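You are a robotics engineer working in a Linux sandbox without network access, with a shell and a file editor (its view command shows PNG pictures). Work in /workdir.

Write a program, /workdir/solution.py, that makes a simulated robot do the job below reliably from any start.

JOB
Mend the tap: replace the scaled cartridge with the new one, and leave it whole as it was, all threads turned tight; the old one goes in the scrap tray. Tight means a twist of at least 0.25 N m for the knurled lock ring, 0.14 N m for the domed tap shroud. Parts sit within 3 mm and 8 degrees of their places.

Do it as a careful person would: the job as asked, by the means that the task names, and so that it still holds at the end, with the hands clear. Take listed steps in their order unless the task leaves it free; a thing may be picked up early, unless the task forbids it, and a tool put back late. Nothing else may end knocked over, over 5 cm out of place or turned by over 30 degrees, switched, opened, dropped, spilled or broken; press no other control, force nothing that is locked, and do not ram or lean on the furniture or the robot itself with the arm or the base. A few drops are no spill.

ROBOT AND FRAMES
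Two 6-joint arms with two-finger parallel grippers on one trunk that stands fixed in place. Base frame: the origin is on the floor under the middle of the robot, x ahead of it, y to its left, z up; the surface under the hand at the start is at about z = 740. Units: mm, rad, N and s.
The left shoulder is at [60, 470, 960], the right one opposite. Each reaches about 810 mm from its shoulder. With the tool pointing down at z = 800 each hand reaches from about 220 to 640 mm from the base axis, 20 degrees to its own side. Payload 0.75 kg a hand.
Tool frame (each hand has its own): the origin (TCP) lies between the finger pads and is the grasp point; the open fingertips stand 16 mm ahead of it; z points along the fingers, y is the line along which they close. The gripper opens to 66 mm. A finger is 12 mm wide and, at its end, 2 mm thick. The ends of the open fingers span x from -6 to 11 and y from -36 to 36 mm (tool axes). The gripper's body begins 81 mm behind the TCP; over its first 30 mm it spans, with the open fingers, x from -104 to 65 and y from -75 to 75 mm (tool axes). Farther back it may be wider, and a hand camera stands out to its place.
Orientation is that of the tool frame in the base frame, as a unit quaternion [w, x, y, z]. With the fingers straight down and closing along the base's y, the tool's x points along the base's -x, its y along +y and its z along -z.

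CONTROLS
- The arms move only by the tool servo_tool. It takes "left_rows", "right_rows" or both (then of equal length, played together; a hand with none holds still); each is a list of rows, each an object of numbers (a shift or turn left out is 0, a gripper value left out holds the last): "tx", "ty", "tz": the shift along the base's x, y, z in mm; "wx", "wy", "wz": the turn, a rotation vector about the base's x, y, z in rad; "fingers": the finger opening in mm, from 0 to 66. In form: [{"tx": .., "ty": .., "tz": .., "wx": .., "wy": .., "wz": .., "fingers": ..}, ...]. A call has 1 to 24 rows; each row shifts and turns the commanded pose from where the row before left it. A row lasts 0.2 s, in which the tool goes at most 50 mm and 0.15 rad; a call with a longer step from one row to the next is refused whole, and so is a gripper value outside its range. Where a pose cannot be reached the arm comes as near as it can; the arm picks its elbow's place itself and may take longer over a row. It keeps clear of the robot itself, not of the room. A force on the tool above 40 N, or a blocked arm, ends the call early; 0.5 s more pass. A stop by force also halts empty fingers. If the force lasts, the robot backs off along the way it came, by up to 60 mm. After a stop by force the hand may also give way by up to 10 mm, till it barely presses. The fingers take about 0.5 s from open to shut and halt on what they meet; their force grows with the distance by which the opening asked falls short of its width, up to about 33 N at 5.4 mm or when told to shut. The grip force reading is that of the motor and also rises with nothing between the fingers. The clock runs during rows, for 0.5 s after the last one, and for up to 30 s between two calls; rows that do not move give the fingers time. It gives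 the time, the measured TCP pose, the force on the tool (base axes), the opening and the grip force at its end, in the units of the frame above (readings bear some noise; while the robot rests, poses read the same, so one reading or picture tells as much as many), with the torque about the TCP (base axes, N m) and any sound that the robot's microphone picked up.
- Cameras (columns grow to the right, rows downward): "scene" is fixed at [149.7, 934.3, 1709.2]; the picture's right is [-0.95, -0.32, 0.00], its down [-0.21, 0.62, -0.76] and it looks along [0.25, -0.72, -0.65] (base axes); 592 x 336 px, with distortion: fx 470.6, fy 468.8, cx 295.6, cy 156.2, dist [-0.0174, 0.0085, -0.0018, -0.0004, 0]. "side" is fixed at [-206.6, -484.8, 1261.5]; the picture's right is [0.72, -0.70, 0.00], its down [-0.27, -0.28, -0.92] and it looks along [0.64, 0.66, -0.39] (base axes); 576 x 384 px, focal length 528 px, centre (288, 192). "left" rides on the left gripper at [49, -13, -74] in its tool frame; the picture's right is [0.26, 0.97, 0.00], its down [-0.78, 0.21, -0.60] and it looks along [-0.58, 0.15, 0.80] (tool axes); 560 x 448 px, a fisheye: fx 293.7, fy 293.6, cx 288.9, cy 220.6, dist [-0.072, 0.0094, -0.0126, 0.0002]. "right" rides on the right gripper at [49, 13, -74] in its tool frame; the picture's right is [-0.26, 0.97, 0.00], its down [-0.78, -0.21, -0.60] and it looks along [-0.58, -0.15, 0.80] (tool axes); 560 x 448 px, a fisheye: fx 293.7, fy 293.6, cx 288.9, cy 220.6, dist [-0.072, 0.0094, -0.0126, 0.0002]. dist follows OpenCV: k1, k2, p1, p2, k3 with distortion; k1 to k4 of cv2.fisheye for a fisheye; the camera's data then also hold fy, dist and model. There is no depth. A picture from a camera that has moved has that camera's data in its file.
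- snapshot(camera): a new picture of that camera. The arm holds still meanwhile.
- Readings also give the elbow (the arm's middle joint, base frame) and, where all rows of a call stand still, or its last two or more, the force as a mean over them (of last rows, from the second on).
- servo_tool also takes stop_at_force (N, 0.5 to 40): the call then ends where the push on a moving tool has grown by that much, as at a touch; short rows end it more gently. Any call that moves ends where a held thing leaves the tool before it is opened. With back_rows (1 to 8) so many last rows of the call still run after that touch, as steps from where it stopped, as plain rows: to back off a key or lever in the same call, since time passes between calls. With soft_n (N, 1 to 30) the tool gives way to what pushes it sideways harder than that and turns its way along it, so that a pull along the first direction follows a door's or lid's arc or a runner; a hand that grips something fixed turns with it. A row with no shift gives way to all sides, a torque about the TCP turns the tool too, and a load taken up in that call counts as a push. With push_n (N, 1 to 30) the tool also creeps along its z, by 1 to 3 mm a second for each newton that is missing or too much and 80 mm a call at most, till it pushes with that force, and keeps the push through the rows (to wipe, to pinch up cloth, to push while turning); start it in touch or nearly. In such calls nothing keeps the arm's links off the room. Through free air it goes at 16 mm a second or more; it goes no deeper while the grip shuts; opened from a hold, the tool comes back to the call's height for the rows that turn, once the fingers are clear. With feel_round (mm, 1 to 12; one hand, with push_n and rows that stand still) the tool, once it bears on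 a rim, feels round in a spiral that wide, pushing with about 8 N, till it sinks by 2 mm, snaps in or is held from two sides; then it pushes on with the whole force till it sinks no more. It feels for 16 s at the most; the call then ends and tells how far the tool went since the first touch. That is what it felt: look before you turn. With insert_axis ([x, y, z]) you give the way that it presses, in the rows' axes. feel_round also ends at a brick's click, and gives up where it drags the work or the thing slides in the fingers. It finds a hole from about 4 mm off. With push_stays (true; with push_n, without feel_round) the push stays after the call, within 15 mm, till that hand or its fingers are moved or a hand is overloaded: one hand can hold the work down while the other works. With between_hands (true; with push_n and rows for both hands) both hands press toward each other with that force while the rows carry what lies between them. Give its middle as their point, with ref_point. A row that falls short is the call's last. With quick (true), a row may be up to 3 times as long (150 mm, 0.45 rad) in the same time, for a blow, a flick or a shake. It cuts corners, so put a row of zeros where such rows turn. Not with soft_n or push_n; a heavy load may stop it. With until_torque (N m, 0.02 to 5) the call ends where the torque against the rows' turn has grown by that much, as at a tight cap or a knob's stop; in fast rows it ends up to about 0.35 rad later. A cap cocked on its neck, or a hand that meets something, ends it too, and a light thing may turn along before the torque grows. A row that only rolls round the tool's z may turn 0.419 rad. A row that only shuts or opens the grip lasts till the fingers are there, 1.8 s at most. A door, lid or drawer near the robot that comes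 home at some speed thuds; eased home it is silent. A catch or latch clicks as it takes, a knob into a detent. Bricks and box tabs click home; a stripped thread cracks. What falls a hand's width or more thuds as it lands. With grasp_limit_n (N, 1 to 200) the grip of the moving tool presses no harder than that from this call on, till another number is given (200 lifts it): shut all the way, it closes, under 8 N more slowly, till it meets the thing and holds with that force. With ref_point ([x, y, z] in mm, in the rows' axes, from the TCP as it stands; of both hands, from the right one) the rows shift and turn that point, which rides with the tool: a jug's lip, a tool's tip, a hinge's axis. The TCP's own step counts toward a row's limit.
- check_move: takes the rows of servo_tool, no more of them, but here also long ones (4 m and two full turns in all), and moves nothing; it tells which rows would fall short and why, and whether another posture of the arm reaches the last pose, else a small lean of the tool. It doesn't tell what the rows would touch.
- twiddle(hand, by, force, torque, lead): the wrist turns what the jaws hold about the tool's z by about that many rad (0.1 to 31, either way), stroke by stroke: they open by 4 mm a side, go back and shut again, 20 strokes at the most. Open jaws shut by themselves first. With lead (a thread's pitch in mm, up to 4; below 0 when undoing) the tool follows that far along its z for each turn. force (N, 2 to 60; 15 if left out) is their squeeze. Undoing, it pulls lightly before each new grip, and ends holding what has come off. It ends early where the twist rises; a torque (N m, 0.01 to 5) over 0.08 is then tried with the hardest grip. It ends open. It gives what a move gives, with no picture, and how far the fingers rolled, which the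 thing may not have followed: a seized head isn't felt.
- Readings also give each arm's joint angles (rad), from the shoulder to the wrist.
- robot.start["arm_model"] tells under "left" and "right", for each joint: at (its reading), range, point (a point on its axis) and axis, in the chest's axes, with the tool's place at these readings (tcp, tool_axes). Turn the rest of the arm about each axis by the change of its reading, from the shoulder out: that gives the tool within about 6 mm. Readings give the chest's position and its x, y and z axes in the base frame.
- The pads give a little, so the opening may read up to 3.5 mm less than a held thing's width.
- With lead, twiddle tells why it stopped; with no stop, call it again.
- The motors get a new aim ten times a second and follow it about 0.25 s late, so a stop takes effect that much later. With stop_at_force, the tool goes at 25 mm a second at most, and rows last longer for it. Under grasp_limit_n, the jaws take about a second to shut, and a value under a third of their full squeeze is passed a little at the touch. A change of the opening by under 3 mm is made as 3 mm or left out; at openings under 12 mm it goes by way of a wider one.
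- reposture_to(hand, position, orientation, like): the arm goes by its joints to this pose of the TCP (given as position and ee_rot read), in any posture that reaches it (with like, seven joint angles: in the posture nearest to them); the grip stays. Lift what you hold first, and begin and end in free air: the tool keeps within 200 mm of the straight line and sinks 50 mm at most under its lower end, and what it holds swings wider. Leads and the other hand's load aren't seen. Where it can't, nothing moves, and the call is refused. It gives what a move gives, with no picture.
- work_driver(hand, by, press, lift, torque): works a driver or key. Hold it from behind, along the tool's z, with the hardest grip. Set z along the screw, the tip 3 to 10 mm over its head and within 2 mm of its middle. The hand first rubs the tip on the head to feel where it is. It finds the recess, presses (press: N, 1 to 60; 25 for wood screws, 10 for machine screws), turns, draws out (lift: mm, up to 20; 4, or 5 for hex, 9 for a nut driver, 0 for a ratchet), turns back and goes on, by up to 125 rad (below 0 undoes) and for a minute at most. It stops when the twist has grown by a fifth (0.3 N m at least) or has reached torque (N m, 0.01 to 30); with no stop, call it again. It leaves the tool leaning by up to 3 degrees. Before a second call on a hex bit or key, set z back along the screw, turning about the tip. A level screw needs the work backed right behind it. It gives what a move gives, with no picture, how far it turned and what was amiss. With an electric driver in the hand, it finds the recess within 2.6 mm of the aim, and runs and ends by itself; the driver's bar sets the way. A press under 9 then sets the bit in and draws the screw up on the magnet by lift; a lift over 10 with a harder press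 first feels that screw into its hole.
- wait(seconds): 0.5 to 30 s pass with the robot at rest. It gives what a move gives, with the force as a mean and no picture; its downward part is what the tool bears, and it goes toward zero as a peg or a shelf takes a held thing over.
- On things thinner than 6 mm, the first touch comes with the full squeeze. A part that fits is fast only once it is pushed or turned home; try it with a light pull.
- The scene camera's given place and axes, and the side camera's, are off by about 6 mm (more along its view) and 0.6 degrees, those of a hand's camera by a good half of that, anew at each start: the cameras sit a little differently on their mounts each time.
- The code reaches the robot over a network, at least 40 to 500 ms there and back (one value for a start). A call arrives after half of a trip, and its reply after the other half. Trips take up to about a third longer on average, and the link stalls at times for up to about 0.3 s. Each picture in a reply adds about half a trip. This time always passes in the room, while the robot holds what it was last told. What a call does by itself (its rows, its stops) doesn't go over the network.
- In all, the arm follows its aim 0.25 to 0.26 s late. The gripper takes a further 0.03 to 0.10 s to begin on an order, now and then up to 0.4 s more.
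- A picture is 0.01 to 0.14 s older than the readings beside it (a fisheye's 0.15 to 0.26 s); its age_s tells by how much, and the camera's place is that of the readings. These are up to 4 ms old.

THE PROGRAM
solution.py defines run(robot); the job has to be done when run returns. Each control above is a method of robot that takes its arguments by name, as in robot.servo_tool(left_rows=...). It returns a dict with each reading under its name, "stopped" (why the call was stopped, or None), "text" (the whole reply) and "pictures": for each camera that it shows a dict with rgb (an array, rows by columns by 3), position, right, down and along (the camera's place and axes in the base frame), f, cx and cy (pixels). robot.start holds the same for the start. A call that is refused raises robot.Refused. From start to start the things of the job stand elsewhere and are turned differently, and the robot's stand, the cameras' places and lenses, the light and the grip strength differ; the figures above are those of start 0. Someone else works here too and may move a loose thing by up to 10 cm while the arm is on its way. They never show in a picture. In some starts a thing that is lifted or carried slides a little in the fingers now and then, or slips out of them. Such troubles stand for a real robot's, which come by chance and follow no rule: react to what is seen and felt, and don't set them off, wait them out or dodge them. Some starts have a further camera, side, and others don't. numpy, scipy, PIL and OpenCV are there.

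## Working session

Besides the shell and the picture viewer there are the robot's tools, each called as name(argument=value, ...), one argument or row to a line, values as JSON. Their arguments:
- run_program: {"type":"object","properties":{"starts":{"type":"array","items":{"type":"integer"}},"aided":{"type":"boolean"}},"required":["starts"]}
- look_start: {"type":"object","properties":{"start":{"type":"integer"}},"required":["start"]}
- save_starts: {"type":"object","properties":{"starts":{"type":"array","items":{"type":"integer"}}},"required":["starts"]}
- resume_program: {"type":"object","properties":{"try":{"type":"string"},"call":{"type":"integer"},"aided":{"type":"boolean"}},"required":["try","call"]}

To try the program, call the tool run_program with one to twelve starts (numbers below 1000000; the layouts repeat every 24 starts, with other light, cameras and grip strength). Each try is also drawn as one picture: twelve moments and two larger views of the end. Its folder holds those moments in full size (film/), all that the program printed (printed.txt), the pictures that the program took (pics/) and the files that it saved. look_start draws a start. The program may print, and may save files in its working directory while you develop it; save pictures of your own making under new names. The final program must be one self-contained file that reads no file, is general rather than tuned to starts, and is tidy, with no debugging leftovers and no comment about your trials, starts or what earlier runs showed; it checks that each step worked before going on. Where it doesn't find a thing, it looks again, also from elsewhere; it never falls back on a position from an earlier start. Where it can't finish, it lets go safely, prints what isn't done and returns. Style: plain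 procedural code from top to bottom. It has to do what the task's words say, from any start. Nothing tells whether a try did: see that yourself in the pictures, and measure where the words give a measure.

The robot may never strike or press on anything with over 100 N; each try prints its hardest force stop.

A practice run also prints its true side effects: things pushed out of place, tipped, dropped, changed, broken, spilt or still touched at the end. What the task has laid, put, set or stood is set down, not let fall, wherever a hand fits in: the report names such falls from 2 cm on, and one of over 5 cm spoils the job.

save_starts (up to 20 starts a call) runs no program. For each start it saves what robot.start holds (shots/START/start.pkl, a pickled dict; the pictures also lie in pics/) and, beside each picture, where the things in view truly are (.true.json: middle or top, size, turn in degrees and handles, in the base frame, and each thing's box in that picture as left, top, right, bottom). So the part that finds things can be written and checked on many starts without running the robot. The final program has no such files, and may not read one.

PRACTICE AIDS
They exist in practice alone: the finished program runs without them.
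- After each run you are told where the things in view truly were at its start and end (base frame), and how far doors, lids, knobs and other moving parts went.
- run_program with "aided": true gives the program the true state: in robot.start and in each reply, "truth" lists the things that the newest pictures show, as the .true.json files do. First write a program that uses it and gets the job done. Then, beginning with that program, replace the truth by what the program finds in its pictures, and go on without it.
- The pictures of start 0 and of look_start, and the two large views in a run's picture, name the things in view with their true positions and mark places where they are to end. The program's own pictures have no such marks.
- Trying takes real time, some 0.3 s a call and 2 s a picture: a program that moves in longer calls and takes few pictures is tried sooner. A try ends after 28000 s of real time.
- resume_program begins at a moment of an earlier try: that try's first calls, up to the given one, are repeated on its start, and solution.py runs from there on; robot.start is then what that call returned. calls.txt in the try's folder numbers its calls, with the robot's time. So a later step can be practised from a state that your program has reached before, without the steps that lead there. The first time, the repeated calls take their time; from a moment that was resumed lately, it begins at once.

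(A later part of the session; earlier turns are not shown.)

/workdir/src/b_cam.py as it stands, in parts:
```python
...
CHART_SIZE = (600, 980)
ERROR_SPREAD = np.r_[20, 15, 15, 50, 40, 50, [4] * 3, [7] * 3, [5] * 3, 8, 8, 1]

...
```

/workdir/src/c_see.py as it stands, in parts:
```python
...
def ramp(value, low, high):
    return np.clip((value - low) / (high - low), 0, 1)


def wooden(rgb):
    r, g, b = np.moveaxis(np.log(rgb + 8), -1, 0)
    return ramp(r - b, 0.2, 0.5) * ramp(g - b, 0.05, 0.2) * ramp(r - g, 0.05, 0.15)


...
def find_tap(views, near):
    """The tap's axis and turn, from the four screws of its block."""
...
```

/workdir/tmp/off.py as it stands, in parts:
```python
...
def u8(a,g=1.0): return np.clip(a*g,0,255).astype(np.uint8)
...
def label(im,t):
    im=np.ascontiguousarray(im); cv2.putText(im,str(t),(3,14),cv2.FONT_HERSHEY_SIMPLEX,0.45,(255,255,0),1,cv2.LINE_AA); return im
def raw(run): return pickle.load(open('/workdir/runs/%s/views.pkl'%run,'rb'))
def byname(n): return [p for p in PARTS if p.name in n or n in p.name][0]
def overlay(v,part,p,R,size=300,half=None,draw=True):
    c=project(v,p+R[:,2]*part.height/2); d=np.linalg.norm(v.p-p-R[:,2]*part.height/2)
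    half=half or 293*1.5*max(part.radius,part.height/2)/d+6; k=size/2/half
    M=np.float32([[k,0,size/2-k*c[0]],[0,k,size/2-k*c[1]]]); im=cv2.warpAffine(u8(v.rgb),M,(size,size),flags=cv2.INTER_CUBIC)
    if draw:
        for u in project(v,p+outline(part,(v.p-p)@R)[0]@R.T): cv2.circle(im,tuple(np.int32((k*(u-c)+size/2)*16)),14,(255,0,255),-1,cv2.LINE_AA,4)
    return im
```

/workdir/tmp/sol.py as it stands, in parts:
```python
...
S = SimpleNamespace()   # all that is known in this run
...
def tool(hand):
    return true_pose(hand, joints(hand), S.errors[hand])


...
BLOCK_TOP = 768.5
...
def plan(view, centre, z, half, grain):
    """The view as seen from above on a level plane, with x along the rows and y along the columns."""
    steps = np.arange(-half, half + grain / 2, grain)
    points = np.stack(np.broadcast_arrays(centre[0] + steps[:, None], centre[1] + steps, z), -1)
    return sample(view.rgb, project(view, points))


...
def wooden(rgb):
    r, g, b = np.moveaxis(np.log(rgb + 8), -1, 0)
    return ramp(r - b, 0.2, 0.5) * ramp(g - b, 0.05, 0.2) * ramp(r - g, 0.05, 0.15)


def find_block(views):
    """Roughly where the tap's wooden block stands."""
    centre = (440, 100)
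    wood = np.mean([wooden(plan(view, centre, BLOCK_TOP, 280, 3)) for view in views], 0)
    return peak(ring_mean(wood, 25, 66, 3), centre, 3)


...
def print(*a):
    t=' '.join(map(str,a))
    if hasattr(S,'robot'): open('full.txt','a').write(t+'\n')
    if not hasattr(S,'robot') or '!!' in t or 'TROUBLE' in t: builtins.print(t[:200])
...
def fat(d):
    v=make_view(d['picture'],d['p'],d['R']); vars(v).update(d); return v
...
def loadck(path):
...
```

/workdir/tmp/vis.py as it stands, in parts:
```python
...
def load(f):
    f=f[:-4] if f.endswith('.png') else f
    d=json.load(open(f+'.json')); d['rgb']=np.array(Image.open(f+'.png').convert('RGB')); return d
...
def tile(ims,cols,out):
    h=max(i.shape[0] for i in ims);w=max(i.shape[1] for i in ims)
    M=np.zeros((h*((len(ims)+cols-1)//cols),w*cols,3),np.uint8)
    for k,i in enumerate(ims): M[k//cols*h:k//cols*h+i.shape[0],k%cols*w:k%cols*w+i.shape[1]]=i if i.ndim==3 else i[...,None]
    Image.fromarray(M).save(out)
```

```bash
cd /workdir && cat src/d_job.py; cat build.sh tmp/f1.py tmp/f2.py tmp/off.py tmp/mv.py tmp/t6.py tmp/pl.py
```

```text
# ---------------------------------------------------------------- room to move
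SPOUT = 0.87          # the spout's bearing in the tap's frame
HOME = {"left": at((330, 400), 1040), "right": at((300, -300), 1040)}
STROKE = 2.4          # the wrist rolls this far to either side when it turns a thread


def obstacles(without=None):
    """Upright posts that stand for the things on the table: x, y, radius and top."""
    tap = about_z(S.yaw)
    posts = [(*S.axis, 28, 858)]
    posts += [(*S.axis + d * heading(S.yaw + SPOUT)[:2], 14, min(864, 814 + 0.36 * d)) for d in range(40, 200, 15)]
    posts += [(*S.axis + (tap @ [x, y, 0])[:2], 16, 769) for x in (-40, -13, 13, 40) for y in (-50, -25, 0, 25, 50)]
    posts += [(*S.tray + (about_z(S.tray_yaw) @ [x, y, 0])[:2], 16, 763)
              for x in (-50, -25, 0, 25, 50) for y in (-40, -20, 0, 20, 40) if abs(x) == 50 or abs(y) == 40]
    for part in PARTS:
        if part is not without and part.place != "hand":
            posts += [(*p[:2], radius, p[2] + radius) for p, radius in bulk(part)]
    return np.array(posts)


def bulk(part):
    """Balls that fill a part."""
    heights = np.arange(part.height - part.radius, min(part.radius, part.height - part.radius) - 0.1, -10)
    balls = [([0, 0, z], part.radius) for z in heights]
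    if part is LEVER:
        balls += [([x, 0, 15], 9) for x in range(25, 90, 10)]
    return [(part.p + part.R @ centre, radius) for centre, radius in balls]


def hand_points(opening):
    """Points on the fingers, the gripper's body and its camera, in the tool's frame."""
    fingers = [(3 + x * (6 + 0.2 * back), side * (opening / 2 + y * (3 + 0.42 * back)), TIP - back)
               for back in range(0, 100, 12) for side in (-1, 1) for x in (-1, 1) for y in (0, 1)]
    body = [(x, y, -81) for x in (-104, -70, -35, 0, 35, 65) for y in (-75, -37, 0, 37, 75)]
    return np.array(fingers + body + [(x, y, -65) for x in (40, 65) for y in (-25, 0, 25)], float)


def room(points, posts):
    """The least distance from any of these points to the posts."""
    sideways = np.linalg.norm(points[:, None, :2] - posts[:, :2], axis=2) - posts[:, 2]
    above = points[:, None, 2] - posts[:, 3]
    return np.where((sideways > 0) & (above > 0), np.hypot(sideways, above), np.maximum(sideways, above)).min()


def free_spot(hand, near, radius, without=None, usable=lambda xy: True):
    """The place on the bare table, within easy reach, that lies nearest to a point and has this much room."""
    bare = cv2.morphologyEx((S.chart[1] > 0).astype(np.uint8), cv2.MORPH_CLOSE, np.ones((15, 15)))
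    margin = cv2.distanceTransform(np.pad(bare, 1), cv2.DIST_L2, 5)[1:-1, 1:-1]
    posts = obstacles(without)
    spots = np.argwhere(margin[::10, ::10] > 35) * 10 + CHART_ORIGIN
    spots = [xy for xy in spots if xy[0] > 290 and 270 < apart(xy, S.shoulder[hand]) < 570]
    for share in (1.0, 0.8, 0.6):
        for xy in sorted(spots, key=lambda xy: apart(xy, near)):
            if room(at(xy, TABLE)[None], posts) > share * radius and usable(xy):
                return xy.astype(float)
    raise Trouble("there is no free place on the table")


def travel(hand, p, R):
    """Go up as far as the things on the way call for, across, and down to a pose."""
    here, axes = tool(hand)
    part, posts = S.load[hand], obstacles()
    below = TIP + 4 if part is None else max(TIP, part.held[0][2]) + 4
    way = (p - here)[:2]
    along = np.clip((posts[:, :2] - here[:2]) @ way / (way @ way + 1e-6), 0, 1)
    gaps = np.linalg.norm(here[:2] + along[:, None] * way - posts[:, :2], axis=1) - posts[:, 2]
    height = max([790, *posts[gaps < 100, 3]]) + 10 + below
    if here[2] < height - 5:
        move(hand, at(here, height), axes, step=25)
    move(hand, at(p, max(height, p[2])), R)
    if p[2] < height:
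        move(hand, p, R, step=25)


def stow(hand):
    travel(hand, HOME[hand], hand_axes(hand, HOME[hand]))


# ---------------------------------------------------------------- handling parts
def grip_point(part, foot, R):
    """Where the TCP has to be to grip a part that stands upright at this point."""
    return foot + UP * (part.grip - 8) - R @ [0 if part.pitch else 2, 0, 8]


def opening_for(part):
    return min(OPEN, part.width + 22)


def close_on(hand, part):
    """Grip a part and note how it lies in the hand."""
    width = set_fingers(hand, 0, grasp_limit_n=part.squeeze)
    if abs(width - part.width) > 2.5:
        let_go(hand, part)
        raise Trouble("the fingers did not close on the %s" % part.name)
    p, R = tool(hand)
    part.held = ((part.p - p) @ R * [1, 0, 1], R.T @ part.R)


def let_go(hand, part):
    relax(hand)
    set_fingers(hand, opening_for(part))
    S.load[hand] = None


def in_hand(hand, part):
    """Where the held part is now."""
    if abs(S.reading[hand + "_grip_width"] - part.width) > 3:
        raise Trouble("the %s has slipped" % part.name)
    p, R = tool(hand)
    part.p, part.R = p + R @ part.held[0], R @ part.held[1]
    return part.p


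def grip_choices(hand, part, foot, wanted=None):
    """The ways to grip a part that stands at this point, best first: cost, roll and lean."""
    posts, points, choices = obstacles(part), hand_points(opening_for(part)), []
    for lean in (0.0, 0.2, 0.35, 0.5, 0.65) if part in (OLD, NEW) else (0.0,):
        for roll in (np.arange(-2.6, 2.7, 0.2) if lean == 0 else np.arange(-0.6, 0.7, 0.2)) if wanted is None else wanted:
            R = hand_axes(hand, foot, roll, lean)
            p = grip_point(part, foot, R)
            space = room(p + points @ R.T, posts)
            if space > 3 and reachable(hand, p, R) and reachable(hand, p + UP * 130, R):
                choices.append((4 * lean + 0.1 * abs(roll) + 0.1 * max(0, 20 - space), roll, lean))
    return sorted(choices)


def pick_up(hand, part, roll, lean):
    R = hand_axes(hand, part.p, roll, lean)
    set_fingers(hand, opening_for(part))
    hover = UP * (part.height - part.grip + TIP + 20)
    travel(hand, grip_point(part, part.p, R) + hover, R)
    rest(hand)
    locate(part, [look(hand, 'hover ' + part.name)])
    p = grip_point(part, part.p, R)
    move(hand, p + hover * 0.8, R)
    trim(hand, p + hover * 0.8, R, across=1.5, along=3, angle=0.03)
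    move(hand, p + UP * 3, R, step=8)
    trim(hand, p, R)
    look(hand, 'around ' + part.name)
    close_on(hand, part)
    part.place, S.load[hand] = "hand", part


def pose_for(part, foot, axes):
    """The pose of the tool at which the held part has this one."""
    R = axes @ part.held[1].T
    return foot - R @ part.held[0], R


def upright(hand, part, R):
    """The axes of the held part when it is stood upright from the tool axes R."""
    axes = R @ part.held[1]
    return turn(np.cross(axes[:, 2], UP)) @ axes


def set_down(hand, part, foot, R, place="table"):
    axes = about_z(bearing(upright(hand, part, R)[:, 0]))
    p, R = pose_for(part, foot, axes)
    travel(hand, p + UP * 25, R)
    rest(hand)
    look(hand, 'held ' + part.name)
    cmp(part, hand)
    in_hand(hand, part)
    move(hand, p + UP * 10, R, step=8)
    trim(hand, p + UP * 8, R, across=2, along=2, angle=0.03)
    for push in (1, 3, 5, 7):
        before = in_hand(hand, part)[2]
        move(hand, p - UP * push, R, step=3, rest=2, free=False)
        show('down %d %s %.1f' % (push, part.name, in_hand(hand, part)[2] - foot[2]), hand)
        if in_hand(hand, part)[2] < foot[2] + 0.6 or before - part.p[2] < 0.4:
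            break
    let_go(hand, part)
    part.p, part.R, part.place = at(part.p, foot[2]), axes, place
    move(hand, p + UP * (part.height - part.grip + TIP + 20), R, step=15, rest=3)
    locate(part, [look(hand, 'put ' + part.name)])


def ferry(part, goal, place="table"):
    """Stand a cartridge at a goal with whichever hand does that best."""
    plans = []
    for hand in ("left", "right"):
        ends = grip_choices(hand, part, goal)
        plans += [(cost + more, hand, roll, end_roll, lean) for cost, roll, lean in grip_choices(hand, part, part.p)
                  for more, end_roll, end_lean in ends if end_lean == lean]
    if not plans:
        raise Trouble("no hand can bring the %s there" % part.name)
    _, hand, roll, end_roll, lean = min(plans)
    print('ferry', part.name, hand, roll, end_roll, lean)
    if hand == "right":
        stow("left")
    pick_up(hand, part, roll, lean)
    set_down(hand, part, goal, hand_axes(hand, goal, end_roll, lean), place)
    if hand == "right":
        stow("right")


def roomy(part, xy):
    """Whether the left hand has room all round to grip the part there."""
    points, posts = hand_points(opening_for(part)), obstacles(part)
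    rolls = [hand_axes("left", xy, roll) for roll in (-0.8, 0, 0.8)]
    return min(room(grip_point(part, at(xy, TABLE), R) + points @ R.T, posts) for R in rolls) > 15


def parking_spot(part):
    near, radius = ((450, 560), 120) if part is LEVER else ((380, 300), 85)
    return at(free_spot("left", near, radius, part, lambda xy: roomy(part, xy)), TABLE)


def staging_spot(part):
    """A free place that both hands reach."""
    return at(free_spot("left", (350, 0), 60, part, lambda xy: apart(xy, S.shoulder["right"]) < 640 and roomy(part, xy)), TABLE)


# ---------------------------------------------------------------- taking the tap apart
def roll_left():
    """How far the left hand is rolled out of the plane of its arm."""
    return joints("left")[5]


def grip_on_tap(part, R):
    p = grip_point(part, part.p, R)
    trim("left", p, R)
    close_on("left", part)


def reach_onto_tap(part, R):
    p = grip_point(part, part.p, R)
    set_fingers("left", OPEN if part.pitch else opening_for(part))
    travel("left", at(p, 940), R)
    trim("left", at(p, 940), R, across=1.5, along=3, angle=0.03)
    look("left", 'ontap ' + part.name)
    move("left", p + UP * 2, R, step=12)


def unscrew(part):
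    """Turn the part anticlockwise, stroke by stroke and under a light pull, till it follows the pull."""
    R = hand_axes("left", S.axis, -STROKE)
    reach_onto_tap(part, R)
    for stroke in range(9):
        grip_on_tap(part, R)
        p = tool("left")[0]
        move("left", p + UP * 7, step=4, rest=2, free=False)
        spin("left", 2 * STROKE, rest=2)
        rise = tool("left")[0][2] - p[2]
        show('stroke %d rise %.1f' % (stroke, rise))
        if rise > 2.5:
            move("left", p + UP * 16, step=4, rest=2, free=False)
            show('test %.1f' % (tool("left")[0][2] - p[2]))
            if tool("left")[0][2] > p[2] + 10:
                return
        let_go("left", part)
        part.p[2] = min(part.p[2] + 0.76 * part.pitch, part.seat + 3 * part.pitch)
        spin("left", -2 * STROKE)
    raise Trouble("the %s does not come unscrewed" % part.name)


def take_off(part):
    if part.pitch:
        unscrew(part)
        R = about_z(bearing(-tool("left")[1][:, 0])) @ DOWN
    else:
        R = about_z(S.yaw) @ DOWN
        reach_onto_tap(part, R)
        grip_on_tap(part, R)
    part.place, S.load["left"] = "hand", part
    p = grip_point(part, at(S.axis, part.p[2]), R)
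    for lift in (24, 36, 48) if part.pitch else (12, 24, 36, 48):
        move("left", p + UP * lift, R, step=4, rest=2, free=False)
        show('lift %d' % lift)
        if in_hand("left", part)[2] > part.entry + 3:
            break
    else:
        raise Trouble("the %s does not come off" % part.name)
    move("left", grip_point(part, at(S.axis, 920), R), R, step=12, rest=2)
    look("left", 'off ' + part.name)
    cmp(part)
    if part is OLD:
        spot = staging_spot(part)
    else:
        spot = parking_spot(part)
    set_down("left", part, spot, hand_axes("left", spot, grip_choices("left", part, spot)[0][1]))


# ---------------------------------------------------------------- building it up
def twist():
    """The torque against the left hand's clockwise roll."""
    return S.reading["left_moment"][2]


def screw_on(part, tight):
    """Turn the part clockwise, stroke by stroke and under a light push, till it takes this torque."""
    R = hand_axes("left", S.axis, STROKE)
    turned, idle = 0.0, []
    for stroke in range(9):
        spin("left", STROKE - roll_left())
        grip_on_tap(part, R)
        if turned < 7:
            move("left", tool("left")[0] - UP * 5, step=3, rest=1, free=False)
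        start = roll_left()
        while roll_left() > 0.3 - STROKE:
            if not spin("left", -min(1.3, roll_left() + STROKE), step=0.06, rest=2, until_torque=0.15):
                idle.append(twist())
                continue
            friction = np.clip(np.median(idle) if idle else 0.15, 0.05, 0.25)
            for _ in range(12):
                show('tight turned %.2f idle %.2f' % (turned + start - roll_left(), friction))
                if twist() - friction > tight:
                    let_go("left", part)
                    return
                spin("left", -0.045 / part.pitch ** -1 / 1.5, step=0.02, rest=2)
        turned += start - roll_left()
        show('screw %.2f' % turned)
        let_go("left", part)
        part.p[2] = max(part.seat, part.seat + part.pitch * (3 - turned / (2 * np.pi)))
    raise Trouble("the %s does not come tight" % part.name)


def press_home(part):
    """Press on the lever with the shut fingertips till it clicks."""
    R = about_z(S.yaw) @ DOWN
    p = at(S.axis, part.seat + part.height + TIP) - R @ [PAD_X, 0, 0]
    move("left", p + UP * 20, R, step=12)
    set_fingers("left", 0, grasp_limit_n=15)
    trim("left", p + UP * 14, R)
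    for depth in range(0, 44, 6):
        stopped = move("left", p - UP * depth, R, step=3, rest=2, free=False)
        show('press %d' % depth)
        if stopped or "snap" in S.reading["text"]:
            break
    relax("left")
    move("left", p + UP * 20, R, step=12)
    set_fingers("left", OPEN)


def put_on(part):
    if part is NEW and not [c for c in grip_choices("left", part, part.p) if c[2] == 0]:
        ferry(part, staging_spot(part))
    axes = about_z(S.yaw + np.pi)
    facing = wrap(bearing(part.R[:, 0]) + np.pi - outward("left", part.p))
    rolls = wrap(facing + (np.array([0]) if part is LEVER else np.arange(-2.6, 2.7, 0.2)))
    choices = [(cost - 0.1 * abs(roll) + 0.2 * abs(wrap(roll - facing)), roll) for cost, roll, lean in grip_choices("left", part, part.p, rolls)
               if lean == 0 and abs(wrap(S.yaw + roll - facing - outward("left", S.axis))) < 2.7]
    if not choices:
        raise Trouble("there is no room to grip the %s" % part.name)
    pick_up("left", part, min(choices)[1], 0.0)
    if part.pitch:
        axes = about_z(bearing((hand_axes("left", S.axis, 0.7) @ part.held[1])[:, 0]))
    travel("left", *pose_for(part, at(S.axis, 918), axes))
    rest("left")
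    look("left", 'held ' + part.name)
    cmp(part)
    in_hand("left", part)
    p, R = pose_for(part, at(S.axis, part.entry + 4), axes)
    trim("left", *pose_for(part, at(S.axis, 914), axes), across=1.5, along=3, angle=0.03)
    move("left", p + UP * 2, R, step=8)
    trim("left", p, R, part.held[0])
    look("left", 'entry ' + part.name)
    cmp(part)
    move("left", p - UP * 14, R, step=3, rest=2, free=False)
    show('entered %.1f' % (in_hand("left", part)[2] - part.entry))
    resting = part.seat + 3 * part.pitch
    for push in (3, 9, 15, 21)[:4 if part is NEW else 2]:
        move("left", *pose_for(part, at(S.axis, resting - push), axes), step=4, rest=2, free=False)
        show('pushed %d: %.1f' % (push, in_hand("left", part)[2] - resting))
        if part.p[2] < resting + 0.5 and push > 3:
            break
    let_go("left", part)
    part.p, part.R, part.place = at(S.axis, resting), axes, "tap"
    look("left", 'on ' + part.name)
    cmp(part)
    if part.pitch:
        screw_on(part, 0.38 if part is LOCK else 0.26)
    if part is LEVER:
        press_home(part)
    move("left", at(S.axis, 940), step=15, rest=3)
    look("left", 'home ' + part.name)
    cmp(part)


# ---------------------------------------------------------------- the job
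def survey_poses(hand, rows):
    side = 1 if hand == "left" else -1
    return [(np.array([x, side * y, z], float), hand_axes(hand, (x, side * y), side * roll, lean)) for x, y, z, roll, lean in rows]


def get_bearings():
    for hand in ("right", "left"):
        set_fingers(hand, OPEN)
    move("right", HOME["right"], hand_axes("right", HOME["right"]))
    overview = [(380, 260, 1050, 0.3, 0), (380, 170, 1050, 0.3, 0), (400, 70, 1030, 0.1, 0.1), (430, 140, 1000, -0.7, 0)]
    survey("left", survey_poses("left", overview))
    block = find_block(S.views)[0]
    survey("left", survey_poses("left", [(*block, 965, roll, 0) for roll in (-0.5, 0.7, 2.0)]
                                + [(420, 330, 960, 1.0, 0), (370, 400, 880, 0, 0), (400, 440, 880, -1.2, 0.25)]))
    finish_survey("left")
    found = find_tap(S.views, find_block(S.views[:4])[0])
    S.axis, S.yaw = found or (block, 0)
    print('!!', found, block)
    move("left", HOME["left"], hand_axes("left", HOME["left"]))
    survey("right", survey_poses("right", [(360, 170, 1040, 0.3, 0), (380, 70, 1030, 0.1, 0.1), (430, 140, 1000, -0.7, 0),
                                           (430, 120, 950, 0.8, 0), (440, 130, 950, 2.0, 0), (440, 110, 900, 0, 0.3),
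                                           (360, 100, 880, -0.3, 0), (380, 300, 880, -1.2, 0.25)]))
    finish_survey("right")
    move("right", HOME["right"], hand_axes("right", HOME["right"]))
    for part in PARTS:
        part.p, part.R, part.place = at(S.axis, part.seat), about_z(S.yaw + np.pi), "tap"
    S.load = {"left": None, "right": None}
    NEW.place = "table"
    locate(NEW, S.views)
    find_tray(S.views)


def mend(first=0):
    steps = [lambda part=part: take_off(part) for part in [*STACK[::-1], OLD]]
    steps += [lambda: ferry(OLD, at(S.tray, TABLE + 4), "tray")]
    steps += [lambda part=part: put_on(part) for part in [NEW, *STACK]]
    for k, step in enumerate(steps):
        if k >= first:
            checkpoint('s%d' % k)
            step()
    stow("left")
#!/bin/bash
# usage: build.sh experiment.py  (dev build)
cd /workdir/src; cat a_arm.py <(echo; echo) b_cam.py bz_parts.py c_see.py c2_fit.py d_job.py dev.py <(echo) > ../tmp/sol.py; cat ../tmp/sol.py ${1:+../$1} > ../solution.py

def locate(part,views):
    P,lug=T(part.name); t=[t for t in S.robot.truth.values() if part.name in t['name']][0]
    if hasattr(part,'p') and part.p[2]<760: print('   locate'+('!!' if apart(P,part.p)>6 else ''),part.name,(P-part.p[:2]).round(1),'tilt',t['tilt'],t['foot_top_z'])
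    part.p=at(P,744 if part.place=='tray' else 740)
    if part in (LEVER,NEW,OLD): part.R=about_z(lug)
    if t['tilt']>20: raise Trouble('lying')
def find_tray(views):
    S.tray,y=T('tray'); S.tray_yaw=y+np.pi/2
def run(robot):
    begin(Rec(robot)); S.true_axis=[t for t in S.robot.truth.values() if 'shroud' in t['name']][0]['centre'][:2]
    try:
        get_bearings(); print(S.axis,S.yaw,S.errors)
        mend()
    except Trouble as e:
        print('TROUBLE',e); show('x'); S.robot.wait(seconds=2); look('left','trouble'); S.robot.snapshot(camera='scene'); tr('')
    finally:
        dump()

def locate(part,views): pass
def find_tray(views): pass
def run(robot):
    begin(Rec(robot)); t=time.process_time()
    try: get_bearings()
    except Trouble as e: print('TROUBLE',e)
    print('cpu',time.process_time()-t,S.errors); checkpoint('s0')
# offline helpers on top of the solution library
import sys,pickle,glob,json
sys.path.insert(0,'/workdir/tmp')
exec(open('/workdir/tmp/sol.py').read())
from PIL import Image,ImageDraw
from vis import tile
def loadviews(run):
    return [fat(v) for v in pickle.load(open('/workdir/runs/%s/views.pkl'%run,'rb'))]
def u8(a,g=1.0): return np.clip(a*g,0,255).astype(np.uint8)
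def top(v,c,z,half,res,cubic=True):
    g=np.arange(-half,half+1e-6,res); X,Y=np.meshgrid(-g,-g,indexing='ij')
    uv=project(v,np.dstack([X+c[0],Y+c[1],np.full(X.shape,z)])).astype(np.float32)
    return cv2.remap(v.rgb,uv[...,0],uv[...,1],cv2.INTER_CUBIC)
def side(v,c,z0,z1,half,res):
    # vertical plane through c facing the camera
    d=at(c,0)-at(v.p,0); d/=np.linalg.norm(d); r=np.cross(d,UP)
    U,Z=np.meshgrid(np.arange(-half,half+1e-6,res),np.arange(z1,z0-1e-6,-res))
    uv=project(v,at(c,0)+U[...,None]*r+Z[...,None]*UP).astype(np.float32)
    return cv2.remap(v.rgb,uv[...,0],uv[...,1],cv2.INTER_CUBIC)
def label(im,t):
    im=np.ascontiguousarray(im); cv2.putText(im,str(t),(3,14),cv2.FONT_HERSHEY_SIMPLEX,0.45,(255,255,0),1,cv2.LINE_AA); return im
def raw(run): return pickle.load(open('/workdir/runs/%s/views.pkl'%run,'rb'))
def byname(n): return [p for p in PARTS if p.name in n or n in p.name][0]
def overlay(v,part,p,R,size=300,half=None,draw=True):
    c=project(v,p+R[:,2]*part.height/2); d=np.linalg.norm(v.p-p-R[:,2]*part.height/2)
    half=half or 293*1.5*max(part.radius,part.height/2)/d+6; k=size/2/half
    M=np.float32([[k,0,size/2-k*c[0]],[0,k,size/2-k*c[1]]]); im=cv2.warpAffine(u8(v.rgb),M,(size,size),flags=cv2.INTER_CUBIC)
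    if draw:
        for u in project(v,p+outline(part,(v.p-p)@R)[0]@R.T): cv2.circle(im,tuple(np.int32((k*(u-c)+size/2)*16)),14,(255,0,255),-1,cv2.LINE_AA,4)
    return im
from off import *
import sys
# mv.py run:idx,idx run:idx ... -- crop scale cols
a=sys.argv[1:]; k=a.index('--'); crop=eval(a[k+1]); sc=float(a[k+2]); cols=int(a[k+3]); ims=[]
for spec in a[:k]:
    run,sel=spec.split(':'); run=sorted(glob.glob('/workdir/runs/'+run+'*'))[0].split('/')[-1]
    V=pickle.load(open('/workdir/runs/%s/views.pkl'%run,'rb'))
    for i in eval('[%s]'%sel):
        v=fat(V[i]); ims.append(label(cv2.resize(u8(v.rgb[crop[1]:crop[3],crop[0]:crop[2]]),None,fx=sc,fy=sc,interpolation=cv2.INTER_CUBIC),'%s:%d %s'%(run,i,v.tag)))
tile(ims,cols,'/workdir/tmp/a.png')
from off import *
ims=[]; V=raw('023_start19')
for part in (LEVER,SHROUD,LIMIT,LOCK,WASHER,NEW):
    vs=[fat(v) for v in V if v['tag'] in('hover '+part.name,'around '+part.name)][-2:]
    p,R=vs[-1].parts[part.name][:2]; t=time.time()
    p2,R2,s=refine(part,vs,p,R,[2,2,0.5,0.01,0.01,0.05]); print(part.name,p2-p,turn_vector(R2@R.T),s,time.time()-t)
    ims+=[overlay(v,part,p2,R2,460) for v in vs]
tile(ims,4,'a.png')
import pickle,sys,numpy as np
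L=pickle.load(open('/workdir/runs/%s/log.pkl'%sys.argv[1],'rb')); a,b=int(sys.argv[2]),int(sys.argv[3]); h=sys.argv[4] if len(sys.argv)>4 else 'left'
for n,name,k,r in L:
    if a<=n<=b:
        rows=k.get(h+'_rows',[]); tot=np.sum([[w.get(x,0) for x in('tx','ty','tz','wx','wy','wz')] for w in rows],0).round(2) if rows else ''
        ex=' | '.join(l for l in r['text'].split('\n') if not l.startswith(('time','left_','right_','chest','left joints','right joints','truth')))[:260]
        print(n,name,len(rows),tot,{x:y for x,y in k.items() if 'rows' not in x},r.get('time'),r.get(h+'_position'),'F',r.get(h+'_ft_force'),'M',r.get(h+'_moment'),r.get(h+'_grip_width'),r.get(h+'_gripper_force'),ex)
```

```bash
cd /workdir && for d in runs/024_start*; do echo $d; cat $d/full.txt | tr '\n' ' ' | cut -c1-700; echo; done; ls runs/024_start4 runs/024_start4/pics | head -50
```

```text
runs/024_start13
ties 0.9123519458544839 5910 !! (array([482.47, 138.15]), np.float64(0.0022327956551713127)) [473.72 140.14] ties 0.9207060063224447 3796 ties 0.9057632398753894 1284 cpu 24.924451316000003 {'left': array([ -1.83,   8.1 ,  -6.84, -14.47, -44.56,  76.14,   3.78,  -3.4 ,  -1.69,   0.52,  -4.13,  -2.87,   0.  ,  -0.  ,   0.32,   1.82,  -3.25,   0.  ]), 'right': array([ -3.32,   0.78, -10.27,  34.43,  18.59, -28.1 ,  -5.1 ,   0.49,  -1.15,   0.78,  -0.18,   1.42,  16.98,   0.96,  -2.62,   1.82,   2.1 ,  -0.01])} CK s0 41 

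runs/024_start14
ties 0.8710871760350051 5942 !! None [513.51 133.26] ties 0.9739534883720931 4300 ties 0.872093023255814 1462 cpu 25.081783453 {'left': array([-0.18,  3.76,  3.03, 21.86, -8.13, 15.12, -1.55,  0.57,  3.82, -2.1 , -2.64, -1.26,  0.  , -0.  ,  0.06, -2.98, -4.92,  0.  ]), 'right': array([-24.6 ,  -5.09,   0.95,  57.78,   6.  ,   4.6 ,  -2.73,  -1.19,   6.78,  -6.91,  -3.66,  -0.03,  -3.18,  -3.85,   0.51,   5.03,   5.27,  -0.06])} CK s0 41 

runs/024_start17
ties 0.9850556438791733 6290 !! (array([516.9, 133.4]), np.float64(-0.008273430951138805)) [507.69 133.84] ties 0.9858870967741935 4960 ties 0.9695562435500515 1938 cpu 25.382266076 {'left': array([ 0.64,  0.87,  6.02,  5.49,  3.35, 83.5 ,  2.35, -0.82,  2.85,  0.92,  4.43, -2.29,  0.  ,  0.  ,  0.92, -0.01, -2.15, -0.  ]), 'right': array([ 24.04,   1.36, -12.19, -87.5 ,  -0.69,  36.39,   6.3 ,  -0.61,  -3.52,  -0.32,  -4.73,  -0.67,  -6.13,   5.63,  -2.04,  -4.19,   2.51,   0.06])} CK s0 41 

runs/024_start18
ties 0.8838516298239041 5338 !! (array([467.99, 146.49]), np.float64(0.021314214026949375)) [463.85 147.37] ties 0.9720724191063174 5192 ties 0.8925081433224755 1228 cpu 24.925354197 {'left': array([  0.52,   3.85,   4.15, -70.13,  43.62,  75.15,   0.31,   2.65,  -6.68,  -2.45,   5.29,  -1.71,   0.  ,  -0.  ,  -0.93,   2.11,  -8.15,  -0.  ]), 'right': array([ 21.18,  -5.73,   5.51,  -2.  , -14.13,   8.56,   3.4 ,   1.86,   2.86,  -2.18,  -1.78,   0.68,   9.73,   4.2 ,  -0.49,   0.45,   0.37,   0.05])} CK s0 41 

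runs/024_start21
ties 0.98625678119349 5530 !! (array([475.13, 141.82]), np.float64(0.008413135956957932)) [469.09 140.75] ties 0.941711229946524 3740 ties 0.958904109589041 1314 cpu 24.735086948 {'left': array([  0.39,   1.4 ,  -8.39, -42.56,   4.17, -12.33,  -3.46,   0.69,   3.87,  -6.03,  -0.44,  -0.6 ,   0.  ,   0.  ,  -0.95,   0.26,   2.74,  -0.  ]), 'right': array([  6.11,  13.09,   1.86,  14.27,   6.14, -26.91,   2.86,   1.19,  -0.58,  -4.41,  -2.88,  -0.  ,  14.91,   2.85,   1.52,   0.07, -11.28,   0.02])} CK s0 41 

runs/024_start30
ties 0.8993495378295104 5842 !! None [457.29 127.78] ties 0.9691460055096419 3630 ties 0.8837719298245614 1368 cpu 24.829249244 {'left': array([  0.93,   3.34,   6.95,  36.7 , -13.23,  48.81,   2.55,   0.81,  -1.98,  -3.91,  -5.44,  -1.36,   0.  ,  -0.  ,   1.07,  -0.73,  -5.95,  -0.  ]), 'right': array([-34.47,   7.3 ,   5.29,  80.87,  28.26, -50.31,  -0.29,   0.62,  -3.74,   0.59,   0.33,   0.23,  -2.  ,  -5.44,   0.2 ,   6.19,  -8.96,  -0.09])} CK s0 41 

runs/024_start4
ties 0.9688905547226386 5336 !! None [465.32 141.65] ties 0.7730812013348165 3596 ties 0.884493670886076 1264 cpu 24.539978881 {'left': array([ -0.16,   9.05,   0.33, -40.86,   2.17, -17.95,  -3.9 ,  -1.36,   1.17,  -2.77,  -4.12,  -1.22,   0.  ,   0.  ,   1.53,   2.63,  -6.8 ,   0.  ]), 'right': array([  50.01,    4.44,   -6.4 , -121.12,   45.45,    8.55,   -8.09,    0.13,    8.06,   -1.98,   -0.  ,   -2.16,   16.59,    7.78,   -2.75,  -10.26,   -7.99,    0.13])} CK s0 41 

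runs/024_start47
ties 0.8313299728576968 5158 !! (array([461.2 ,  79.93]), np.float64(-0.01435885776696357)) [454.2   83.26] ties 0.9283050145047659 4826 ties 0.820738137082601 1138 cpu 24.747727039 {'left': array([  0.11,   8.3 ,  -7.81,  24.16,  38.07, -55.06,  -0.16,   0.62,  -1.95,   6.03,  -2.66,   0.83,   0.  ,  -0.  ,   0.15,  -1.32,  -2.63,  -0.  ]), 'right': array([ -3.83,  19.37,  -0.98, -10.27, -43.58,   8.26,   5.05,  -2.22,  -7.35,  -2.51,   3.7 ,  -3.69, -19.7 ,  -0.49,   1.09,   1.01, -15.8 ,  -0.01])} CK s0 41 

runs/024_start5
ties 0.9762419006479481 5556 !! None [467.83 136.34] ties 0.9516651248843663 4324 ties 0.9703038674033149 1448 cpu 25.131614285 {'left': array([ -0.44,  -1.98,   0.99, -19.61, -19.8 ,  -5.62,  -0.11,   1.45,  -3.06,   2.11,  -4.28,  -0.78,   0.  ,  -0.  ,   0.03,   2.12,   1.43,   0.  ]), 'right': array([ -7.41,  -1.25,   9.93,  42.32, -29.14, -46.63,   0.4 ,  -1.79,  -1.34,  -1.3 ,  -1.14,  -3.2 ,   5.94,  -0.45,   0.07,   2.36,  -3.88,  -0.02])} CK s0 41 

runs/024_start7
ties 0.9005602240896359 5712 !! (array([458.63, 124.53]), np.float64(-0.018232375558387758)) [449.23 121.85] ties 0.9604037267080745 5152 ties 0.8663003663003663 1092 cpu 25.084369074999998 {'left': array([-1.62, -3.31, -3.04, 61.71, 31.75, 61.8 , -4.34, -1.06, 11.58, -0.33, -5.17,  0.66,  0.  , -0.  , -0.15, -4.83,  6.17,  0.  ]), 'right': array([  7.61,   4.56,  -7.47, -81.5 ,  27.65,  43.81,  -0.24,   0.77,  -2.08,   1.47,  -1.41,  -0.16, -16.42,   1.07,  -1.02,  -3.58,  -0.07,   0.02])} CK s0 41 

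runs/024_start8
ties 0.92430426716141 5390 !! (array([461.23, 126.15]), np.float64(-0.01847547507057447)) [454.56 126.02] ties 0.9224915445321308 3548 ties 0.9071428571428571 840 cpu 24.503672498 {'left': array([  0.8 ,  -6.97,  -0.29,  46.61,  14.94, -17.5 ,   2.52,  -0.23,  -0.95,  -3.19,   0.53,   0.26,   0.  ,   0.  ,  -0.93,  -3.58,   5.85,  -0.  ]), 'right': array([  6.43,  -2.66,  -5.96, -77.21,  27.91,  31.05,   2.54,   1.66,  -5.33,  -5.34,  -5.29,  -2.77, -14.7 ,   1.7 ,  -2.01,  -3.08,   3.97,   0.02])} CK s0 41 

runs/024_start9
ties 0.9126279863481229 5860 !! (array([476.6, 147.8]), np.float64(0.019865970313748812)) [469.6 146.2] ties 0.9425826630920465 4476 ties 0.919558359621451 1268 cpu 25.219601738999998 {'left': array([ -0.75,   2.9 ,  -1.55, -72.24,   7.53,  32.38,   1.83,   5.77,  -0.67,  -4.74,  -1.13,  -1.62,   0.  ,   0.  ,  -1.01,   2.12,  -3.46,   0.  ]), 'right': array([  6.27,   2.68,   2.11,  51.97,  25.66, -34.28,   2.08,   0.04,   4.04,  -1.43,   1.69,   2.53,  25.73,   2.81,   0.41,   2.99,  -3.51,   0.02])} CK s0 41 

runs/024_start4:
base.pkl
calls.txt
ck_s0.pkl
film
film.png
full.txt
pics
printed.txt
solution.py

runs/024_start4/pics:
000_left.json
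000_left.png
000_right.json
000_right.png
000_scene.json
000_scene.png
000_side.json
000_side.png
006_left.json
006_left.png
008_left.json
008_left.png
011_left.json
011_left.png
013_left.json
013_left.png
016_left.json
016_left.png
018_left.json
018_left.png
021_left.json
021_left.png
023_left.json
023_left.png
026_left.json
026_left.png
028_left.json
028_left.png
032_right.json
032_right.png
035_right.json
035_right.png
037_right.json
037_right.png
040_right.json
040_right.png
042_right.json
042_right.png
```

```bash
cd /workdir/tmp && cat > t7.py <<'E'
from off import *
ims=[]
for n in (4,5,14,30,7):
    loadck('/workdir/runs/024_start%d/ck_s0.pkl'%n)
    near=find_block(S.views[:4])[0]
    for v in S.views[3:7]:
        rgb=plan(v,near,BLOCK_TOP,110,0.7)
        ims.append(label(u8(rgb),n))
    ims.append(u8(np.dstack([wooden(rgb)*255]*3)))
tile(ims,5,'a.png')
E
python3 t7.py
```

```text
(no output)
```

View /workdir/tmp/a.png

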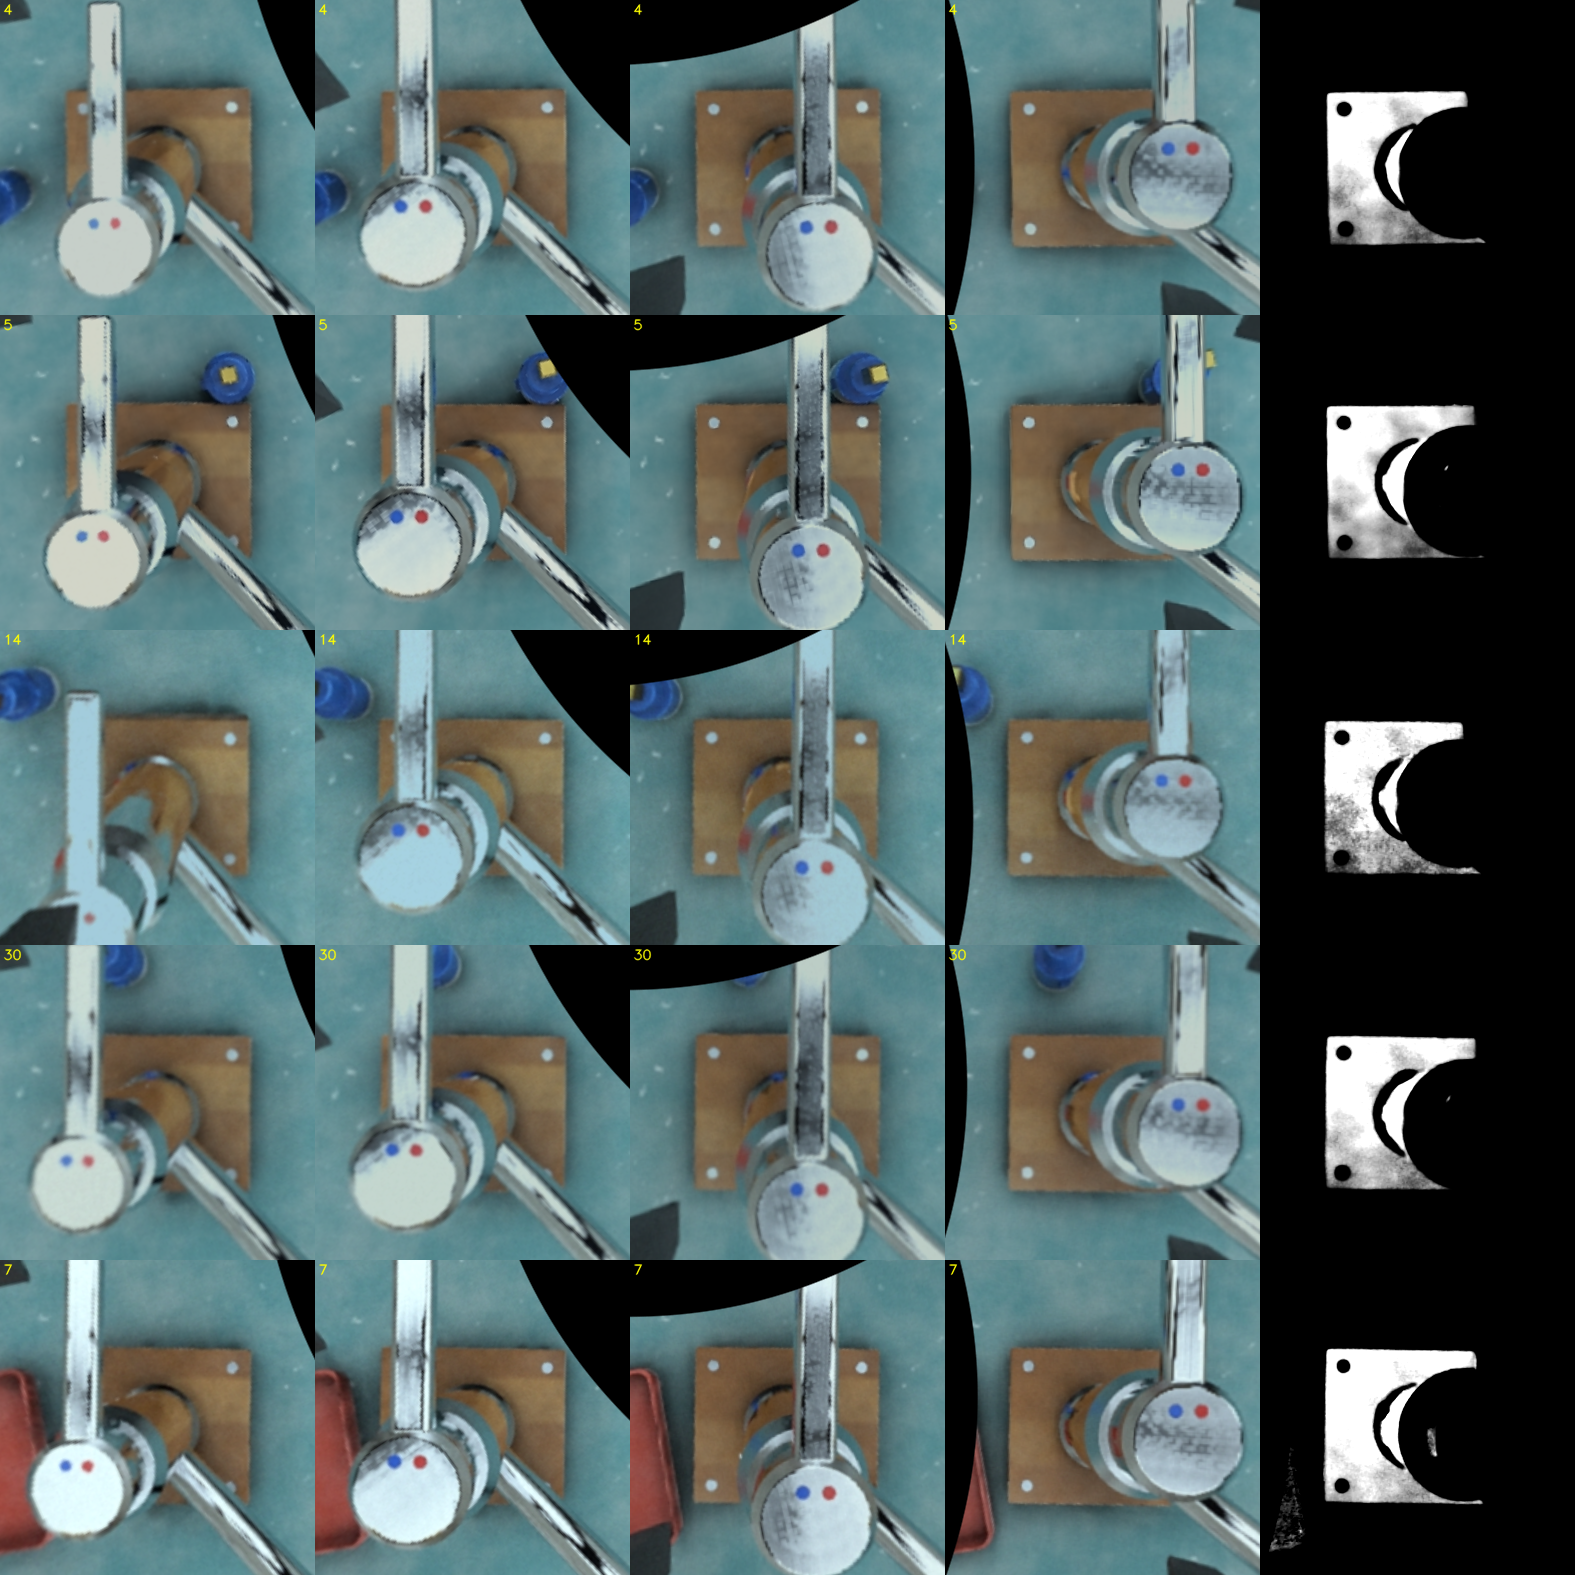

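```bash
cd /workdir && python3 - <<'E'
import re
s=open('src/c_see.py').read()
s=s.replace("return ramp(r - b, 0.2, 0.5) * ramp(g - b, 0.05, 0.2) * ramp(r - g, 0.05, 0.15)","return ramp(r - b, 0.05, 0.25) * ramp(g - b, -0.02, 0.08) * ramp(r - g, -0.02, 0.06)")
open('src/c_see.py','w').write(s)
s=open('src/b_cam.py').read()
s=s.replace("[7] * 3, [5] * 3, 8, 8, 1]","[7] * 3, 15, 15, 5, 8, 8, 1]")
open('src/b_cam.py','w').write(s)
E
./build.sh tmp/f2.py; cd tmp; cat > t7.py <<'E'
from off import *
for n in (4,5,7,8,9,13,14,17,18,21,30,47):
    loadck('/workdir/runs/024_start%d/ck_s0.pkl'%n)
    near=find_block(S.views[:4])[0]
    L=[v for v in S.views if v.hand=='left']; Rr=[v for v in S.views if v.hand=='right']
    a=find_tap(L,near); b=find_tap(Rr,near)
    print(n,near,a,b and (b[0]-a[0]).round(2))
E
python3 t7.py; python3 - <<'E'
import pickle
V=pickle.load(open('/workdir/runs/023_start19/views.pkl','rb'))
print([(i,v['tag']) for i,v in enumerate(V)])
E
```

```text
4 [467.93 141.89] (array([472.64, 142.24]), np.float64(0.011810192180650332)) [ 0.33 -0.42]
5 [469.56 138.48] (array([474.16, 138.33]), np.float64(0.005739926289002938)) [0.59 0.1 ]
7 [486.05 -14.95] None None
8 [408.8  -49.53] None None
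9 [470.98 147.8 ] (array([475.36, 147.76]), np.float64(0.023013690786161244)) [ 1.11 -0.27]
13 [ 482.92 -117.62] None None
14 [512.67 132.86] (array([518.4 , 130.66]), np.float64(-0.00774156535136128)) [ 0.51 -0.26]
17 [509.62 134.56] (array([516.08, 133.56]), np.float64(-0.002361336501230868)) [1.07 0.29]
18 [463.22 147.  ] (array([467.76, 146.33]), np.float64(0.01850374336950258)) [ 0.66 -0.18]
21 [469.61 141.39] (array([474.05, 141.7 ]), np.float64(0.010631367261487215)) [ 0.82 -0.08]
30 [460.53 129.87] (array([466.42, 128.45]), np.float64(-0.010930478099947873)) [0.48 0.1 ]
47 [454.71  83.84] (array([460.7 ,  80.05]), np.float64(-0.007548271246179631)) [0.24 0.48]
[(0, 'ontap lever'), (1, 'off lever'), (2, 'held lever'), (3, 'put lever'), (4, 'ontap shroud'), (5, 'off shroud'), (6, 'held shroud'), (7, 'put shroud'), (8, 'ontap hot limit ring'), (9, 'off hot limit ring'), (10, 'held hot limit ring'), (11, 'put hot limit ring'), (12, 'ontap lock ring'), (13, 'off lock ring'), (14, 'held lock ring'), (15, 'put lock ring'), (16, 'ontap thrust washer'), (17, 'off thrust washer'), (18, 'held thrust washer'), (19, 'put thrust washer'), (20, 'ontap scaled cartridge'), (21, 'off scaled cartridge'), (22, 'held scaled cartridge'), (23, 'put scaled cartridge'), (24, 'hover scaled cartridge'), (25, 'around scaled cartridge'), (26, 'held scaled cartridge'), (27, 'put scaled cartridge'), (28, 'hover new cartridge'), (29, 'around new cartridge'), (30, 'held new cartridge'), (31, 'put new cartridge'), (32, 'hover new cartridge'), (33, 'around new cartridge'), (34, 'held new cartridge'), (35, 'entry new cartridge'), (36, 'on new cartridge'), (37, 'home new cartridge'), (38, 'hover thrust washer'), (39, 'around thrust washer'), (40, 'held thrust washer'), (41, 'entry thrust washer'), (42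, 'on thrust washer'), (43, 'home thrust washer'), (44, 'hover lock ring'), (45, 'around lock ring'), (46, 'held lock ring'), (47, 'entry lock ring'), (48, 'on lock ring'), (49, 'home lock ring'), (50, 'hover hot limit ring'), (51, 'around hot limit ring'), (52, 'held hot limit ring'), (53, 'entry hot limit ring'), (54, 'on hot limit ring'), (55, 'home hot limit ring'), (56, 'hover shroud'), (57, 'around shroud'), (58, 'held shroud'), (59, 'entry shroud'), (60, 'on shroud'), (61, 'home shroud'), (62, 'hover lever'), (63, 'around lever'), (64, 'held lever'), (65, 'entry lever'), (66, 'on lever'), (67, 'home lever')]
```

```bash
cd /workdir/tmp; cat > t8.py <<'E'
from off import *
V=raw('023_start19')
for t in V[0]['truth'].values(): print(t['name'],t['centre'],t['size'],t['foot_top_z'])
ims=[]
for i in (1,2,3,62,63, 5,6,7,56,57, 13,14,15,44,45, 21,22,23,32,33):
    v=fat(V[i]); part=byname(v.tag.split(' ',1)[1]); p,R,place,held=v.parts[part.name]
    if place=='hand': p,R=v.tool[0]+v.tool[1]@held[0],v.tool[1]@held[1]
    ims.append(label(overlay(v,part,p,R,330,draw=False),'%d %s'%(i,v.tag)))
tile(ims,5,'a.png')
E
python3 t8.py
```

```text
new cartridge [593.0, -58.0, 779.0] [35.0, 38.0, 78.0] [740.0, 818.0]
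domed tap shroud [470.0, 135.0, 864.0] [52.0, 52.0, 47.0] [840.0, 887.0]
tap lever [434.0, 135.0, 902.0] [40.0, 112.0, 25.0] [889.0, 914.0]
scrap tray [475.0, -140.0, 751.0] [130.0, 110.0, 22.0] [740.0, 762.0]
tap leaflet [828.0, 26.0, 873.0] [420.0, 193.0, 265.0] [740.0, 1005.0]
```

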